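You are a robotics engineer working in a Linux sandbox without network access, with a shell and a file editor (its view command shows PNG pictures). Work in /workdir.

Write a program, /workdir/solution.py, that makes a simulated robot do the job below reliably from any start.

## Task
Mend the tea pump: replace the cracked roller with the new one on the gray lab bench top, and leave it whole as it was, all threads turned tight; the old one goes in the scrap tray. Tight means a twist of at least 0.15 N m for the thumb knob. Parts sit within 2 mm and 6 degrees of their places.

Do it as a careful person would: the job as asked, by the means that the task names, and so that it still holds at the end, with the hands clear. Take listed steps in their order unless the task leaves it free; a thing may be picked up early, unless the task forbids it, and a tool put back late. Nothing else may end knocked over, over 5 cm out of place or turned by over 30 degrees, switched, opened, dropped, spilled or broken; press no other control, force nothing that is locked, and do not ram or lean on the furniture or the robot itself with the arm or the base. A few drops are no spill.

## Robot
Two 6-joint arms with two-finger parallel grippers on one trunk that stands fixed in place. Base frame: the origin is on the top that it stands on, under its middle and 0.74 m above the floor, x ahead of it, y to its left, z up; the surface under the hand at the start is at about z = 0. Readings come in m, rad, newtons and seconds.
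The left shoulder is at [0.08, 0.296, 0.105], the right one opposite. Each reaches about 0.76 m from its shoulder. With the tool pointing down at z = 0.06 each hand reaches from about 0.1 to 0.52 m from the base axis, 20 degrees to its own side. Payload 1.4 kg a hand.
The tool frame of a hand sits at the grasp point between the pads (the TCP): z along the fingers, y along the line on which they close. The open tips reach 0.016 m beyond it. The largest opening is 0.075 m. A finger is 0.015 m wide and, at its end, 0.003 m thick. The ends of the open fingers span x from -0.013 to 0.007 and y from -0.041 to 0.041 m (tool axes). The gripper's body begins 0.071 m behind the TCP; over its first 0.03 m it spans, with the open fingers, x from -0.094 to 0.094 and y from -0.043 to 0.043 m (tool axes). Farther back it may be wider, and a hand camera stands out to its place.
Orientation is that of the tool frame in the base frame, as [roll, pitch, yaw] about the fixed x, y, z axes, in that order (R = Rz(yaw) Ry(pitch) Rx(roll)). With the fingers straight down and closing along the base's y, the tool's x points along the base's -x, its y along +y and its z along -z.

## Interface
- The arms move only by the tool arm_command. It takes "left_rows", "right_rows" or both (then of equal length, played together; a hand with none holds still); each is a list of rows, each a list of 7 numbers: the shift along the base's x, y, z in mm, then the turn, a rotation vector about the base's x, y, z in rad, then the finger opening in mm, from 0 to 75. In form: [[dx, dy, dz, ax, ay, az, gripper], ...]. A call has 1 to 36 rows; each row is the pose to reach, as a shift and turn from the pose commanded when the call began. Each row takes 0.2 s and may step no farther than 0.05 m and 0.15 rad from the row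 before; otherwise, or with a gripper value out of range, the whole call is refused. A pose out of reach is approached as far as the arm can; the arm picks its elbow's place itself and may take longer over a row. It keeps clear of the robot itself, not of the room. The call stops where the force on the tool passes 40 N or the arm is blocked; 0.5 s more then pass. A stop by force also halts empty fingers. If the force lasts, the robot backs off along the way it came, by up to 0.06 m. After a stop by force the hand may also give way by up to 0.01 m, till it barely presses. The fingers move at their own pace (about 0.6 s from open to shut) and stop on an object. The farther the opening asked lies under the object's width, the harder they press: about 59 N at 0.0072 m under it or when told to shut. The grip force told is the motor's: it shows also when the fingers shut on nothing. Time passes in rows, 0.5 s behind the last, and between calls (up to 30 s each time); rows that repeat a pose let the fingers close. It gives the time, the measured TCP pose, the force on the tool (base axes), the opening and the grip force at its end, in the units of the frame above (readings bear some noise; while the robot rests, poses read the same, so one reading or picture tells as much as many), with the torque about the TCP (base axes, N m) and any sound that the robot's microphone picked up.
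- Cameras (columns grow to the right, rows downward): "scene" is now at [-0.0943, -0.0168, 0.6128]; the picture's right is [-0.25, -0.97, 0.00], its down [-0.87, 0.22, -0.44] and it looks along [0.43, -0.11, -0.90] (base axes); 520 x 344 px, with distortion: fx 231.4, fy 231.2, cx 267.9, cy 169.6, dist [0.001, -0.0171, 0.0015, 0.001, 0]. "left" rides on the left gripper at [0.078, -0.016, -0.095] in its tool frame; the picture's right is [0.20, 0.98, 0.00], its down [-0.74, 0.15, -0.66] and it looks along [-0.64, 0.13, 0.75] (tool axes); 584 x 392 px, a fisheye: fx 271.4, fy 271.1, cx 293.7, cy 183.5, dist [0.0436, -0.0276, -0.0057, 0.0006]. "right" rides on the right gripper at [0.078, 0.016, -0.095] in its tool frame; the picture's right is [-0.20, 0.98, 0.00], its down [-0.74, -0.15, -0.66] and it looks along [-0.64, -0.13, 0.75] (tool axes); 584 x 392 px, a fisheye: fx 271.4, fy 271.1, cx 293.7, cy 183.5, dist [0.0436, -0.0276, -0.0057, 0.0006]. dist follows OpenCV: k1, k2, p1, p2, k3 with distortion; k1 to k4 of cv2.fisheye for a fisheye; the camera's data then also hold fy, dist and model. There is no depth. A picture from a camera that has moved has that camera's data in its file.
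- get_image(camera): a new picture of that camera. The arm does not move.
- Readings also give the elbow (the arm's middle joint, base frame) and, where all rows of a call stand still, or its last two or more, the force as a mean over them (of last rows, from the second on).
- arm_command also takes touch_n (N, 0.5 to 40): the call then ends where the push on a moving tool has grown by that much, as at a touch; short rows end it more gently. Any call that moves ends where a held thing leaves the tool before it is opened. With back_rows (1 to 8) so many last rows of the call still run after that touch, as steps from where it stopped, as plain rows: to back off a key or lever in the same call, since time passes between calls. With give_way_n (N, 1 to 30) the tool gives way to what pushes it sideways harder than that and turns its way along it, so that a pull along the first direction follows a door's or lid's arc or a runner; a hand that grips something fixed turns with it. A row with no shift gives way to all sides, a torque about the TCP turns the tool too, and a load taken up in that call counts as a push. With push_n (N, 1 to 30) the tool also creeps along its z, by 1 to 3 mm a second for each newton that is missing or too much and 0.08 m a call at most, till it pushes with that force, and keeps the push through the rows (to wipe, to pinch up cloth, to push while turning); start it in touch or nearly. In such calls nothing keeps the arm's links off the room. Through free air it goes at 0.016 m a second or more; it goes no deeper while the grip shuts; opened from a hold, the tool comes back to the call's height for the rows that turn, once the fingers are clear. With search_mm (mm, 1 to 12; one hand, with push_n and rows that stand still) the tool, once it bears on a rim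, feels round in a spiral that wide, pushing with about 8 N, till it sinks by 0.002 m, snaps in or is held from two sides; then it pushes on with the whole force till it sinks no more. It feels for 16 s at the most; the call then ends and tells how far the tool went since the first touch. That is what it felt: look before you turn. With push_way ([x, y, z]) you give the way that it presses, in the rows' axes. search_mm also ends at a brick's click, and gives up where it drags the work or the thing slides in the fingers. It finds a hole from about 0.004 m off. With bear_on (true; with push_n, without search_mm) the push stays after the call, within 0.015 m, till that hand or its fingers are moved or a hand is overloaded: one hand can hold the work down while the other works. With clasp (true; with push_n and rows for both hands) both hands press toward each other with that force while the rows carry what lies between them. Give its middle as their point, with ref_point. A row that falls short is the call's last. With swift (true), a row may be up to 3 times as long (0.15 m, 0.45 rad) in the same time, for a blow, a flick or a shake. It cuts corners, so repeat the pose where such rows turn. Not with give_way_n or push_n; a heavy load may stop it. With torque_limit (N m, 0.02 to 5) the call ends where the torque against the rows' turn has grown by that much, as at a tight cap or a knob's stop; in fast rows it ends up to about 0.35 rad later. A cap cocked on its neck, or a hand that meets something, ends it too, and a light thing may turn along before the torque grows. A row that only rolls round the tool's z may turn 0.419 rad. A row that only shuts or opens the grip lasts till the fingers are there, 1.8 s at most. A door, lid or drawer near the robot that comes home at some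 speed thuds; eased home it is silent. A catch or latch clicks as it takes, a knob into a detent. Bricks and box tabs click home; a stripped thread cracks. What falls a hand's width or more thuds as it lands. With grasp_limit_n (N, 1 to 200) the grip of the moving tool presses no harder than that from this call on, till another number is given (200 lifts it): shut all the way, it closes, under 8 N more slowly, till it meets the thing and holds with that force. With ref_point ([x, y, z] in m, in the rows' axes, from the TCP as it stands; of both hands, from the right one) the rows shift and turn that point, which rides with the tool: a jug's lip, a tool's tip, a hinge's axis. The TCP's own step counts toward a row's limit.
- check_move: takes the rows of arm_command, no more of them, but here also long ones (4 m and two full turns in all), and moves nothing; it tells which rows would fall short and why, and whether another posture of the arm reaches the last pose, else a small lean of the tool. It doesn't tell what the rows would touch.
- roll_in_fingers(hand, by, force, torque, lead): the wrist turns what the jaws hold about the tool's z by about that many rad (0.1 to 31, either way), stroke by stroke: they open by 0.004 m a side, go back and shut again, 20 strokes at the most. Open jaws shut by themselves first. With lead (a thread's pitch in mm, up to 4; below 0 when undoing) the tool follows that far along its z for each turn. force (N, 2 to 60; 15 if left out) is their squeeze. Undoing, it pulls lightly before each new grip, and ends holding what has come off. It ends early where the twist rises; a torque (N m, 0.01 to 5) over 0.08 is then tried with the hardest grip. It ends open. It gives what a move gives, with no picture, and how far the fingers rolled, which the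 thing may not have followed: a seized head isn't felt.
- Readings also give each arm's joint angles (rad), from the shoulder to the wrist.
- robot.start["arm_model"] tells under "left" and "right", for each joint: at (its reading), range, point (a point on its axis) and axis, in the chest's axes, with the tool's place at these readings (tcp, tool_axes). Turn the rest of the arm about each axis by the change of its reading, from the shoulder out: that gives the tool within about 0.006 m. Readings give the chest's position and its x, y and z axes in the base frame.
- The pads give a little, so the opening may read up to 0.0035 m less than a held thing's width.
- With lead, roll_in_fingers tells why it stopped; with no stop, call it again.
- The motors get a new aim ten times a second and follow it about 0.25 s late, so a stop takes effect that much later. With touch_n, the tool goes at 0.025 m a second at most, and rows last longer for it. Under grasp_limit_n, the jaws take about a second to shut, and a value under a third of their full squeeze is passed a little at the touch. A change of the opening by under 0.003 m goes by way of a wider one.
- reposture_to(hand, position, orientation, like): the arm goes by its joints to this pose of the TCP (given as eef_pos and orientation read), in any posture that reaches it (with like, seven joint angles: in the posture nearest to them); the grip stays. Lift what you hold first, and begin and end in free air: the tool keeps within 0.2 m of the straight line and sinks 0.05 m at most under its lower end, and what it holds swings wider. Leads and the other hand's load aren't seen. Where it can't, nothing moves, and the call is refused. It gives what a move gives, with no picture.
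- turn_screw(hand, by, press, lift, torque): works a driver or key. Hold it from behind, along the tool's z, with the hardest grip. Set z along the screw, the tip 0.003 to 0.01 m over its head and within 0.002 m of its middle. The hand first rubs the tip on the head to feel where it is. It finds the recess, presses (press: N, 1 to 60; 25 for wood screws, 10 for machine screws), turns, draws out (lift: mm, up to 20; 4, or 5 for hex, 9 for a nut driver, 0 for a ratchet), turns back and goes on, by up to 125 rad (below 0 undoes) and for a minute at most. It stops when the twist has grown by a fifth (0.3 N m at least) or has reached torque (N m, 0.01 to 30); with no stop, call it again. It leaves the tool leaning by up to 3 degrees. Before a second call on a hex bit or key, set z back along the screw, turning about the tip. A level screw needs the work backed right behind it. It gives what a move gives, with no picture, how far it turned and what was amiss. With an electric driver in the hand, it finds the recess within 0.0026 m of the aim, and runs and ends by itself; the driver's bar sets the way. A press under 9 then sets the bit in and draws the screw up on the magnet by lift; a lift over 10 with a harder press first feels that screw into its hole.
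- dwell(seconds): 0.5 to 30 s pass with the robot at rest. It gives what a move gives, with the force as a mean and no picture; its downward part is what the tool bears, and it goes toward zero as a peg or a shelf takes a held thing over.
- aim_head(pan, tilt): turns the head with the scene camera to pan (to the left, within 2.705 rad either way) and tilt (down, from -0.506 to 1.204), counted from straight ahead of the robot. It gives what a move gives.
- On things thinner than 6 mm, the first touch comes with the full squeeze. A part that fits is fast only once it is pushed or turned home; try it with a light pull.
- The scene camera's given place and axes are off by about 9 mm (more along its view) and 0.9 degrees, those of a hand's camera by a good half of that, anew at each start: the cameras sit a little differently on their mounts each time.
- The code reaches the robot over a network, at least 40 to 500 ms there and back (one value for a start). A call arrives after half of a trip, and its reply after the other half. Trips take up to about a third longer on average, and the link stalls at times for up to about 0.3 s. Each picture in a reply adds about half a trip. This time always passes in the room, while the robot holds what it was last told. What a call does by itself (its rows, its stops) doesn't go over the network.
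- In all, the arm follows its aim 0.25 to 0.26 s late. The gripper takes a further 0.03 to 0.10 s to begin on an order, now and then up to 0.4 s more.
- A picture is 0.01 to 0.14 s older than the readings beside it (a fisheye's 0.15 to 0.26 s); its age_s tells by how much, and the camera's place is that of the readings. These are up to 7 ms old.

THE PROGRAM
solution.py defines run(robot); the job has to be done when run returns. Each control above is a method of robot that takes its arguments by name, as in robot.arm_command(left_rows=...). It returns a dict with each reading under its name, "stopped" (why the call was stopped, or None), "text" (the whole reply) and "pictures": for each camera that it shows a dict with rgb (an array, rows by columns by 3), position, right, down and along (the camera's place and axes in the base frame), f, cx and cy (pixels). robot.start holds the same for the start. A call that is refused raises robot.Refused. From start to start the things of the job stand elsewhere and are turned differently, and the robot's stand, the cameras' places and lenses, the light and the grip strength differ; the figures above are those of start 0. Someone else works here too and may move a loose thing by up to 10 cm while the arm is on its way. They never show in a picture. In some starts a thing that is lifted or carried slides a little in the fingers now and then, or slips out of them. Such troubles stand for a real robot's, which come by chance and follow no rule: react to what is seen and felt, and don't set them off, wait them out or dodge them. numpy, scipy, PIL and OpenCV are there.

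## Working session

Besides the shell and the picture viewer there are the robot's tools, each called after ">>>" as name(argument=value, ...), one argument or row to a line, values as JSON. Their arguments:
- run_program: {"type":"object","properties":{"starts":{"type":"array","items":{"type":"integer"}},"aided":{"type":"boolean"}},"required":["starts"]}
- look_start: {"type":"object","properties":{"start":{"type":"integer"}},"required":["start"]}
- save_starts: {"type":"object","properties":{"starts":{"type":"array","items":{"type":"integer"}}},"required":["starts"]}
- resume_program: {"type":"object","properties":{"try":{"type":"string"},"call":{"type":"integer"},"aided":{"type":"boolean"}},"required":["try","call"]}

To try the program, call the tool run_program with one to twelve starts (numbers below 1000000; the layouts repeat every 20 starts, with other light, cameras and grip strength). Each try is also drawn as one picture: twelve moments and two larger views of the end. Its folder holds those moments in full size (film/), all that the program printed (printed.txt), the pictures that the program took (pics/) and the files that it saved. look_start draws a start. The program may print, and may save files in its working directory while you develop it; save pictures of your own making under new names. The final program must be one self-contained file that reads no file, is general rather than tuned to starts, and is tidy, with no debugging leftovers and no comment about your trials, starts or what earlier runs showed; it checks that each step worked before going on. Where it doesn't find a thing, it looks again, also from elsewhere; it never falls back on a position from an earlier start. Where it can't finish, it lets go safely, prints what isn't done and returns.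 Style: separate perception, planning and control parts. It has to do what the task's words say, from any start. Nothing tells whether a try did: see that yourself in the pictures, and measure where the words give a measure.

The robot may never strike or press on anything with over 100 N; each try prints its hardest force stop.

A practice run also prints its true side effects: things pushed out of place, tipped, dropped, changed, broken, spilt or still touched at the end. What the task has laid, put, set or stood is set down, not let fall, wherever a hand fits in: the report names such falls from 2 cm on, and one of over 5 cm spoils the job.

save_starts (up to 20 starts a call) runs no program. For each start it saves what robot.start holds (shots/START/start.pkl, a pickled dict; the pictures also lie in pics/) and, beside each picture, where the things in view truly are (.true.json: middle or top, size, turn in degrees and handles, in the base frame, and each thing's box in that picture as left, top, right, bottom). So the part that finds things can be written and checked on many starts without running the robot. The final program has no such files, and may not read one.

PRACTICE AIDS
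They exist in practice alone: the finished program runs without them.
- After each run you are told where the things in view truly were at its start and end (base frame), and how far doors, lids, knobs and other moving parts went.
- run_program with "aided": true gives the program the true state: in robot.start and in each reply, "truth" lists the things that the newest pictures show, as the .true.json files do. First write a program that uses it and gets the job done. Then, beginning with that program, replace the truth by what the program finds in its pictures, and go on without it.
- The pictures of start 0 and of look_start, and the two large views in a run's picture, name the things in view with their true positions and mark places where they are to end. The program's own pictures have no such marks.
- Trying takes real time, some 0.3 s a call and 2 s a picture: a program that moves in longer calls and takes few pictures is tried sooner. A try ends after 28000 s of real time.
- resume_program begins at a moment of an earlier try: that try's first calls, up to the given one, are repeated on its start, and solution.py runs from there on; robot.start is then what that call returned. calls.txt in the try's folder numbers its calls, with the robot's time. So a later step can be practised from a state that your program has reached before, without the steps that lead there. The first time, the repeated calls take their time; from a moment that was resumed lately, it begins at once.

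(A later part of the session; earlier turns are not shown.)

```bash
cd /workdir && sed -n 1,560p solution.py
```

```text
"""Mends the tea pump: takes it apart, swaps the cracked roller for the new one and puts it together again.

Perception fits the outlines of known shapes to the pictures. The pump serves as the landmark by which
each hand learns where it truly is. Planning chooses hands, grasps, ways and parking places. Control
moves the hands, checks each step by sight or by feel, and recovers from mishaps.
"""

import contextlib
import copy
import functools
import itertools
from dataclasses import dataclass, replace

import cv2
import numpy as np
from scipy import ndimage
from scipy.spatial.transform import Rotation


# ======================================================================================
# Geometry (mm and rad; a pose is a 4 x 4 matrix, a twist is a shift and then a turn)
# ======================================================================================

DEG, QUARTER = np.pi / 180, np.pi / 2
UP = np.array([0.0, 0.0, 1.0])


def make_pose(position=(0, 0, 0), turn=(0, 0, 0)):
    pose = np.eye(4)
    pose[:3, :3] = cv2.Rodrigues(np.array(turn, float))[0]
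    pose[:3, 3] = position
    return pose


def upright(x, y, z, yaw=0.0):
    return make_pose((x, y, z), (0, 0, yaw))


def inverse(pose):
    result = np.eye(4)
    result[:3, :3] = pose[:3, :3].T
    result[:3, 3] = -pose[:3, :3].T @ pose[:3, 3]
    return result


def apply(pose, points):
    return np.asarray(points, float) @ pose[:3, :3].T + pose[:3, 3]


def turn_vector(matrix):
    return Rotation.from_matrix(matrix).as_rotvec()


def twisted(pose, twist):
    """The pose moved by a twist given in its own axes."""
    return pose @ make_pose(twist[:3], twist[3:])


def twist_between(start, end):
    step = inverse(start) @ end
    return np.r_[step[:3, 3], turn_vector(step[:3, :3])]


def shifted(pose, shift):
    return make_pose(shift) @ pose


def raised(pose, height):
    return shifted(pose, height * UP)


def swung(pose, angle):
    """The pose turned about the vertical through its origin."""
    return upright(*pose[:3, 3], angle) @ shifted(pose, -pose[:3, 3])


def part_way(start, goal, share):
    turn = turn_vector(start[:3, :3].T @ goal[:3, :3])
    return shifted(start @ make_pose(turn=share * turn), share * (goal - start)[:3, 3])


def between(start, goal, step, turn_step):
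    """Poses along the straight way to the goal, the start left out."""
    twist = twist_between(start, goal)
    count = int(max(np.linalg.norm(twist[:3]) / step, np.linalg.norm(twist[3:]) / turn_step)) + 1
    return [part_way(start, goal, (number + 1) / count) for number in range(count)]


def yaw_of(pose):
    return np.arctan2(pose[1, 0], pose[0, 0])


def heading(yaw):
    return np.array([np.cos(yaw), np.sin(yaw), 0.0])


def wrap(angle, period=2 * np.pi):
    return (angle + period / 2) % period - period / 2


def unit(vectors):
    return vectors / np.maximum(np.linalg.norm(vectors, axis=-1, keepdims=True), 1e-12)


def tilt_of(pose):
    return np.arccos(np.clip(pose[2, 2], -1, 1))


def attitude(yaw, tilt):
    return upright(0, 0, 0, yaw) @ make_pose(turn=(tilt, 0, 0))


def squared(pose):
    """The attitude nearest to a pose in which a thing stands, lies on its side or is upside down."""
    quarters = round(tilt_of(pose) / QUARTER)
    return attitude(np.arctan2(pose[0, 2], -pose[1, 2]) if quarters == 1 else yaw_of(pose), quarters * QUARTER)


def apart(first, second):
    """The distance between two poses, seen from above."""
    return np.linalg.norm(first[:2, 3] - second[:2, 3])


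def difference(first, second):
    """How unlike two poses are, in mm; a turn counts with the way of a point 30 mm from its axis."""
    return np.linalg.norm(twist_between(first, second) * (1, 1, 1, 30, 30, 30))


def level_grid(centre, radius, cell, height=0.0):
    """A square of points on a level plane, as rows (along y) by columns (along x) by 3."""
    steps = cell * np.arange(-int(radius / cell), int(radius / cell) + 1)
    x, y = np.meshgrid(centre[0] + steps, centre[1] + steps)
    return np.dstack([x, y, np.full_like(x, height)])


def spread(*sigmas):
    """A covariance of independent values."""
    return np.diag(np.square(np.array(sigmas, float)))


def carried(covariance, pose):
    """The covariance of a frame's twist, in the axes of a body that rides in it at this pose."""
    back = pose[:3, :3].T
    adjoint = np.block([[back, -back @ np.cross(np.eye(3), pose[:3, 3])], [np.zeros((3, 3)), back]])
    return adjoint @ covariance @ adjoint.T


# ======================================================================================
# Shapes
# ======================================================================================

class Box:
    """A block with rounded edges, aligned with the axes of its body."""

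    def __init__(self, colour, low, high, bevel=0.0, traced=True):
        self.colour, self.bevel, self.traced = colour, bevel, traced
        self.low, self.high = np.array(low, float), np.array(high, float)
        self.foot, self.top = low[2], high[2]

    def beside(self, points):
        """How far each point lies outside the solid, seen from above."""
        beyond = np.maximum(self.low[:2] - points[..., :2], points[..., :2] - self.high[:2])
        return np.linalg.norm(np.maximum(beyond, 0), axis=-1) + np.minimum(beyond.max(-1), 0)

    def corners(self):
        return np.array(list(itertools.product(*zip(self.low, self.high))))

    def distance(self, eye, rays):
        """How far each ray runs before it meets the solid."""
        rays = np.where(np.abs(rays) < 1e-9, 1e-9, rays)
        first, second = (self.low - eye) / rays, (self.high - eye) / rays
        enter, leave = np.minimum(first, second).max(1), np.maximum(first, second).min(1)
        return np.where((enter < leave) & (enter > 0), enter, np.inf)

    def outline(self, eye):
        """Points on the silhouette, their tangents and their outward normals."""
        corners = np.array([self.low + self.bevel, self.high - self.bevel])
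        faces_eye = np.array([eye < corners[0], eye > corners[1]])
        points, tangents = [], []
        for along, first, second in ((0, 1, 2), (1, 2, 0), (2, 0, 1)):
            count = int((self.high[along] - self.low[along]) / 3.3)
            for i, j in itertools.product((0, 1), repeat=2):
                if faces_eye[i, first] != faces_eye[j, second]:
                    line = np.zeros((count, 3))
                    line[:, along] = np.linspace(*corners[:, along], count + 2)[1:-1]
                    line[:, first], line[:, second] = corners[i, first], corners[j, second]
                    points.append(line)
                    tangents.append(np.tile(np.eye(3)[along], (count, 1)))
        points, tangents = np.concatenate(points), np.concatenate(tangents)
        normals = outward_normals(eye, points, tangents, points - corners.mean(0))
        return points + self.bevel * normals, tangents, normals


class Cylinder:
    """A round solid along the z axis of its body."""

    def __init__(self, colour, radius, foot, top, centre=(0, 0), bevel=0.0, traced=True):
        self.colour, self.bevel, self.traced = colour, bevel, traced
        self.radius, self.foot, self.top = radius, foot, top
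        self.centre = np.array(centre, float)

    def beside(self, points):
        return np.linalg.norm(points[..., :2] - self.centre, axis=-1) - self.radius

    def corners(self):
        return np.array([(*(self.centre + self.radius * heading(angle)[:2]), height)
                         for angle in np.arange(16) * np.pi / 8 for height in (self.foot, self.top)])

    def distance(self, eye, rays):
        offset, flat = eye[:2] - self.centre, rays[:, :2]
        square = np.maximum((flat ** 2).sum(1), 1e-12)
        middle = -(flat @ offset) / square
        chord = middle ** 2 - (offset @ offset - self.radius ** 2) / square
        half = np.sqrt(np.maximum(chord, 0))
        slope = np.where(np.abs(rays[:, 2]) < 1e-9, 1e-9, rays[:, 2])
        first, second = (self.foot - eye[2]) / slope, (self.top - eye[2]) / slope
        enter = np.maximum(middle - half, np.minimum(first, second))
        leave = np.minimum(middle + half, np.maximum(first, second))
        return np.where((chord > 0) & (enter <= leave) & (enter > 0), enter, np.inf)

    def outline(self, eye):
        radius, foot, top = self.radius - self.bevel, self.foot + self.bevel, self.top - self.bevel
        toward = eye[:2] - self.centre
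        angles = np.linspace(0, 2 * np.pi, 12 + 3 * int(self.radius + 0.5), endpoint=False)
        radial = np.c_[np.cos(angles), np.sin(angles)]
        wall_seen = radial @ toward > radius
        points, tangents = [], []
        for height, end_seen in ((top, eye[2] > top), (foot, eye[2] < foot)):
            rim = radial[wall_seen != end_seen]
            points.append(np.c_[self.centre + radius * rim, np.full(len(rim), height)])
            tangents.append(np.c_[-rim[:, 1], rim[:, 0], np.zeros(len(rim))])
        if wall_seen.any():
            heights = np.linspace(foot, top, int((self.top - self.foot) / 2.3) + 2)[1:-1]
            for side in (-1, 1):
                angle = np.arctan2(toward[1], toward[0]) + side * np.arccos(radius / np.hypot(*toward))
                spot = self.centre + radius * np.array([np.cos(angle), np.sin(angle)])
                points.append(np.c_[np.tile(spot, (len(heights), 1)), heights])
                tangents.append(np.tile(UP, (len(heights), 1)))
        points, tangents = np.concatenate(points), np.concatenate(tangents)
        normals = outward_normals(eye, points, tangents, points - np.r_[self.centre, (foot + top) / 2])
        return points + self.bevel * normals, tangents, normals


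class Circle:
    """A round mark on a level face, such as the mouth of a hole. It hides nothing."""

    traced = True

    def __init__(self, colour, radius, height, centre=(0, 0), bevel=0.0, arc=(0, 2 * np.pi), count=12):
        self.colour, self.radius, self.height, self.bevel = colour, radius, height, bevel
        self.centre, self.arc, self.count = np.array(centre, float), arc, count

    def distance(self, eye, rays):
        return np.full(len(rays), np.inf)

    def outline(self, eye):
        angles = np.linspace(*self.arc, self.count, endpoint=False)
        radial = np.c_[np.cos(angles), np.sin(angles), np.zeros(len(angles))]
        points = np.r_[self.centre, self.height] + self.radius * radial
        tangents = np.cross(UP, radial)
        normals = outward_normals(eye, points, tangents, radial)
        return points + self.bevel * normals, tangents, normals


class Ridge:
    """A straight silhouette edge, with a point of the solid that lies behind it."""

    traced = True

    def __init__(self, colour, start, end, inside, count):
        self.colour, self.count = colour, count
        self.start, self.end, self.inside = (np.array(point, float) for point in (start, end, inside))

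    def distance(self, eye, rays):
        return np.full(len(rays), np.inf)

    def outline(self, eye):
        points = np.linspace(self.start, self.end, self.count + 2)[1:-1]
        tangents = np.tile(unit(self.end - self.start), (self.count, 1))
        return points, tangents, outward_normals(eye, points, tangents, points - self.inside)


def outward_normals(eye, points, tangents, outward):
    normals = unit(np.cross(tangents, points - eye))
    return normals * np.sign((normals * outward).sum(1))[:, None]


# ======================================================================================
# The pump and the hand. The world's origin is on the bench under the pump's shaft, x runs
# toward its hose wall, y along its bridge. A part's origin is the middle of its underside.
# ======================================================================================

@dataclass(eq=False)
class Body:
    """Solids that move as one. A body is recognised by the top face of its first solid."""

    solids: list
    pose: np.ndarray = None
    name: str = ""
    period: float = 0.0  # the turn after which it looks the same; 0 if it is round

    def holes(self):
        return [solid for solid in self.solids if solid.colour == "hole"]

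    def bulk(self):
        return [solid for solid in self.solids if not isinstance(solid, Circle)]

    def clearance(self, points):
        """How far each world point is from the body and, if that is upright, from the room under it."""
        local = apply(inverse(self.pose), points)
        level, depth = local[..., 2], np.inf if tilt_of(self.pose) < 10 * DEG else 0.0
        return np.min([np.maximum(solid.beside(local), np.maximum(solid.foot - depth - level, level - solid.top))
                       for solid in self.bulk()], axis=0)

    def at(self, pose):
        return replace(self, pose=pose)


@dataclass(eq=False)
class Part(Body):
    width: float = 0.0  # between the fingers
    pinch: float = 0.0  # the height at which it is gripped
    tips: tuple = ()  # the heights of the tips of the posts over which it goes
    tumbles: tuple = ()  # the tilts at which it can rest and look otherwise than upright
    threaded: bool = False
    snaps: bool = False
    seat: np.ndarray = None  # its pose in the whole pump
    fast: bool = False  # it has been pressed or screwed home
    adrift: bool = False  # it has been handled, and not since been seen to stand on the bench or in its seat

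    @property
    def height(self):
        return self.solids[0].top

    @property
    def gape(self):
        """The opening with which the fingers pass round it. There is less room where it has fallen onto the pump."""
        cramped = self.middle()[2] > 40 and not self.on_post()
        return self.width + (6 if cramped else 12)

    def middle(self):
        return apply(self.pose, self.height / 2 * UP)

    def levels(self):
        """The heights of its corners."""
        return np.concatenate([apply(self.pose, solid.corners())[:, 2] for solid in self.bulk()])

    def tumbled(self):
        return bool(self.tumbles) and tilt_of(self.pose) > QUARTER / 2

    def askew(self):
        return tilt_of(self.pose) > 8 * DEG and not self.tumbled()

    def on_side(self):
        return self.tumbled() and tilt_of(self.pose) < 1.5 * QUARTER

    def span(self, tool):
        """Its size between the fingers of a tool."""
        return self.height if abs(tool[:3, 1] @ self.pose[:3, 2]) > 0.7 else self.width

    def on_post(self):
        return self.seat is not None and apart(self.pose, self.seat) < 2.5 and tilt_of(self.pose) < 15 * DEG

    def seated(self):
        return self.on_post() and abs(self.pose[2, 3] - self.seat[2, 3]) < 2

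    def seen_at(self, pose):
        """Takes on a pose or, of those that look the same, the one nearest to its last."""
        yaw = 0.0 if self.pose is None else yaw_of(inverse(pose) @ self.pose)
        self.pose = pose @ upright(0, 0, 0, yaw - (wrap(yaw, self.period) if self.period else 0))

    def put_on(self, foot, turned):
        """The pose in which, turned like that, it touches a level face and has its middle over the foot."""
        part = self.at(turned)
        return shifted(turned, np.subtract(foot, (*part.middle()[:2], part.levels().min())))

    def seated_at(self, spot, height):
        return replace(self, pose=upright(*spot, height), seat=upright(*spot, height))


STUDS = [(0.0, 56.0), (0.0, -56.0)]
PINS = [(19 * np.cos(angle), 19 * np.sin(angle)) for angle in (np.pi, np.pi / 3, -np.pi / 3)]
SHAFT = (0.0, 0.0)
STUD_TIP, SHAFT_TIP, PIN_TIP = 125.0, 116.5, 97.5
ROLLER_SEAT, DISC_SEAT, COLLAR_SEAT, BRIDGE_SEAT, KNOB_SEAT = 65.0, 89.0, 97.0, 108.0, 116.0
THREAD_LENGTH, THREAD_PITCH = 5.0, 0.8
TRAY_FLOOR = 4.0

PUMP = Body([
    Box("blue", (-45.6, -67.75, 52.4), (61.9, 67.75, 60), bevel=1.25),
    Box("blue", (52.4, -43.9, 54), (62, 43.9, 82), bevel=0.4),
    Box("wood", (-59.6, -84.7, 0), (74.7, 84.7, 12.1), bevel=1.2),
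    Box("wood", (-38, -65, 10), (54, 65, 52), traced=False),
    Cylinder("blue", 43, 58, 73.5, traced=False),
    Circle("wood", 35.25, 75.15, bevel=-0.5, arc=(QUARTER, 3 * QUARTER), count=60),
    *[Cylinder("steel", 7, 58, BRIDGE_SEAT, stud, traced=False) for stud in STUDS],
    *[Cylinder("steel", 2.5, 58, STUD_TIP, stud, traced=False) for stud in STUDS],
    *[Cylinder("steel", 2.5, 58, PIN_TIP, pin, traced=False) for pin in PINS],
    Cylinder("steel", 3, 58, SHAFT_TIP, traced=False),
], np.eye(4), "pump", 2 * np.pi)

TRAY = Part([Box("yellow", (-40, -55, 0), (40, 55, 25), bevel=2.0)], None, "scrap tray", np.pi)
TRAY_SHELL = Body([Box("yellow", (-40, -55, 0), (40, 55, TRAY_FLOOR)),
                   *[Box("yellow", (x - 2, -55, 0), (x + 2, 55, 25)) for x in (-38, 38)],
                   *[Box("yellow", (-40, y - 2, 0), (40, y + 2, 25)) for y in (-53, 53)]])

MAST = Body([Cylinder("mast", 50, 0, 45), Cylinder("mast", 38, 45, 100), Cylinder("mast", 22, 100, 600)])
PEDESTAL = Body([Cylinder("arm", 56, 0, 150)])
RESTING_ARM = Body([Box("arm", (-95, -48, -300), (250, 48, 200))])  # with the room under it, in tool axes

KNOB = Part([Cylinder("black", 11.93, 3.9, 14, bevel=1.0), Cylinder("black", 7, 0, 4, traced=False),
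             Circle("bore", 2.6, 14), Circle("bore", 2.6, 0)],
            None, "thumb knob", 0.0, 24, 7.0, (STUD_TIP,), (QUARTER, np.pi), threaded=True)
BRIDGE = Part([Box("metal", (-16, -68, 0), (16, 68, 8), bevel=0.3),
               *[Circle("hole", 3.85, 8, spot) for spot in (SHAFT, *STUDS)]],
              None, "bridge", np.pi, 32, 5.0, (STUD_TIP, SHAFT_TIP))
COLLAR = Part([Cylinder("red", 11, 0, 10.5, bevel=0.5), Circle("hole", 3.4, 10.5)],
              None, "shaft collar", 0.0, 22, 6.0, (SHAFT_TIP,), (QUARTER,), snaps=True)
DISC = Part([Cylinder("yellow", 27, 0, 8, bevel=0.2), Circle("hole", 3.5, 8),
             *[Circle("hole", 3.1, 8, pin) for pin in PINS]],
            None, "rotor disc", 2 * np.pi / 3, 54, 5.3, (SHAFT_TIP, PIN_TIP))
ROLLER = Part([Cylinder("white", 9, 0, 24, bevel=0.5), Circle("hole", 3.1, 24, count=26)],
              None, "new roller", 0.0, 18, 18.5, (PIN_TIP,), (QUARTER,))
CRACKED = replace(ROLLER, solids=[Cylinder("brown", 9, 0, 24, bevel=0.5), *ROLLER.holes()], name="cracked roller")

FINGER_CORNERS = np.array([(-50.26, 2.2, -35.0), (-6.94, -0.25, 13.67), (5.62, 0.4, 16.11),
                           (6.2, 2.79, 14.63), (6.27, 7.51, -12.38), (6.15, 23.53, -50.69)])
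FINGER_PIECES = [
    np.vstack([FINGER_CORNERS[1:5], [(6.2, 0, -12.4), (-30, 1, -12.4), (-30, 7.5, -12.4)]]),
    np.vstack([FINGER_CORNERS[[0, 4, 5]], [(6.2, 0, -12.4), (-30, 1, -12.4), (6, 0, -72), (6, 26, -72), (6, 27, -55),
                                           (-80, 2, -70)]]),
]
PALM = np.array([(x, y, z) for x, z in ((8, -66), (8, -100)) for y in np.linspace(-60, 60, 7)])
TIP_REACH = 15.5
SHUT, WIDE_OPEN = 0.0, 75.0
PINCH = np.array([0.0, 0.0, TIP_REACH - 4])
ROLL_AXIS = np.array([-44.0, 0.0, 0.0])
WRIST_SKIN = np.array([*itertools.product(np.linspace(-95, 30, 6), (-32, 0, 32), (-136, -200, -265)),
                       *itertools.product(np.linspace(50, 250, 11), (-32, 32), (-240,))])


def on_finger(points, sign, opening):
    """Points of one finger, in tool axes."""
    return (np.asarray(points, float) + (0, opening / 2, 0)) * (1, sign, 1)


def finger_outline(opening):
    ridges = []
    for sign in (-1, 1):
        corners, inside = on_finger(FINGER_CORNERS, sign, opening), on_finger((-3, 3, -20), sign, opening)
        for start, end, count in zip(corners, corners[1:], (24, 5, 1, 12, 20)):
            ridges.append(Ridge("black", start, end, inside, count))
    return ridges


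@functools.lru_cache
def hand_skin(opening):
    """Points all over the fingers, the gripper's body and its camera, in tool axes."""
    finger = []
    for depth in (*np.arange(TIP_REACH, -20, -3.0), *np.arange(-24, -70, -8.0)):
        back = -7 - 0.89 * (TIP_REACH - depth)
        thickness = np.interp(depth, (-70, -50.7, -12.4, TIP_REACH), (27, 23.5, 7.5, 2.8))
        finger += [(x, y, depth) for x in np.linspace(back, 6.2, 3 - int(back / 4)) for y in (0, thickness)]
    body = itertools.product(np.linspace(-94, 8, 9), np.linspace(-45, 45, 8), (-68, -100))
    camera = itertools.product(np.linspace(20, 96, 7), (-26, -9, 9, 26), (-86, -115))
    return np.vstack([on_finger(finger, -1, opening), on_finger(finger, 1, opening), list(body), list(camera)])


# ======================================================================================
# Perception: pictures and the fitting of outlines
# ======================================================================================

PROFILE_STEP = 0.5
TRIAL_TWISTS = np.vstack([np.zeros(6), np.random.default_rng(0).standard_normal((3000, 6))])


def ramp(values, low, high):
    return np.clip((values - low) / (high - low), 0, 1)


def sample(image, pixels):
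    columns, rows = pixels[..., 0].astype(np.float32), pixels[..., 1].astype(np.float32)
    image = image.astype(np.float32, copy=False)
    return cv2.remap(image, columns, rows, cv2.INTER_LINEAR, borderMode=cv2.BORDER_REPLICATE)


class View:
    """One picture with its lens, the camera's pose and how well each pixel matches each colour."""

    def __init__(self, picture):
        self.rgb = np.asarray(picture["rgb"], np.float32)
        self.focal = np.array([picture["f"], picture.get("fy", picture["f"])])
        self.centre = np.array([picture["cx"], picture["cy"]])
        self.fisheye = picture.get("model") == "fisheye"
        self.distortion = np.array(picture.get("dist", np.zeros(5)), float)
        axes = np.array([picture["right"], picture["down"], picture["along"]]).T
        self.pose = make_pose(np.array(picture["position"]) * 1000, turn_vector(axes))
        self.usable = np.zeros(self.rgb.shape[:2], np.uint8)
        self.usable[3:-3, 3:-3] = 1
        if self.fisheye:
            rows, columns = np.indices(self.usable.shape)
            self.usable[np.hypot(columns - self.centre[0], rows - self.centre[1]) > 1.04 * self.focal[0]] = 0
        self._classify_colours()

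    def _classify_colours(self):
        """Colours are judged against the gray bench, which takes out cast and exposure."""
        logs = np.log(cv2.GaussianBlur(self.rgb, (0, 0), 0.8) + 8)
        bright = logs[::3, ::3].reshape(-1, 3)
        bright = bright[bright.max(1) < np.log(255)]
        bright = bright[bright[:, 1] > np.percentile(bright[:, 1], 90) - 0.6]
        tints = bright - bright[:, 1:2]
        cast = np.median(tints, 0)
        for _ in range(3):
            gap = np.abs(tints - cast).max(1)
            gray = gap <= max(0.05, np.percentile(gap, 20))
            cast = np.median(tints[gray], 0)
        logs = logs - cast
        self.light = logs.mean(2) - np.median(bright[gray, 1])
        self.warmth, self.redness = logs[..., 0] - logs[..., 2], logs[..., 0] - logs[..., 1]
        self.colours = {
            "blue": ramp(-self.warmth, 0.15, 0.5),
            "wood": ramp(self.warmth, 0.12, 0.35),
            "yellow": ramp(self.warmth - 1.5 * self.redness, 0.4, 0.8),
            "red": ramp(self.redness - np.clip(self.warmth - self.redness, 0, 0.35), 0.18, 0.45),
            "black": ramp(-self.light, 0.0, 1.6) * ramp(np.abs(self.warmth), 0.45, 0.25),
        }

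    def gray(self):
        return ramp(np.abs(self.warmth), 0.3, 0.15) * ramp(np.abs(self.redness), 0.2, 0.1)

    def match(self, colour):
        """How well each pixel matches the top face of a thing of that colour."""
        if colour == "white":
            levels = np.clip(80 * self.light + 180, 0, 255).astype(np.uint8)
            return ramp(levels - cv2.medianBlur(levels, 61).astype(np.float32), 3, 16) * self.gray()
        if colour == "metal":  # a shade more violet than the bench, or white with glare
            violet = cv2.GaussianBlur(self.redness - self.warmth / 2, (0, 0), 1.5)
            return np.maximum(ramp(violet, 0.003, 0.012) * self.gray(), 0.5 * self.match("white"))
        if colour == "brown":
            return ramp(self.redness, 0.12, 0.22) * (1 - self.colours["yellow"]) * (1 - self.colours["red"])
        if colour == "black":
            return ramp(self.colours["black"], 0.27, 0.54)
        return self.colours[colour]

    def bare(self):
        """Which pixels look like the bare bench: gray, neither dark nor patterned."""
        rough = cv2.morphologyEx(self.light.astype(np.float32), cv2.MORPH_GRADIENT, np.ones((3, 3)))
        return (self.gray() > 0.9) & (rough < 0.11) & (np.abs(self.light + 0.2) < 0.5) & (self.usable > 0)

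    def project(self, points):
        """Pixels of world points."""
        local = apply(inverse(self.pose), points)
        if self.fisheye:
            radius = np.maximum(np.hypot(local[..., 0], local[..., 1]), 1e-9)
            flat = local[..., :2] * (self._fisheye_radius(np.arctan2(radius, local[..., 2])) / radius)[..., None]
        else:
            k1, k2, p1, p2, k3 = self.distortion
            x, y = np.moveaxis(np.clip(local[..., :2] / np.maximum(local[..., 2:], 1e-3), -1.4, 1.4), -1, 0)
            square = x * x + y * y
            gain = 1 + square * (k1 + square * (k2 + square * k3))
```

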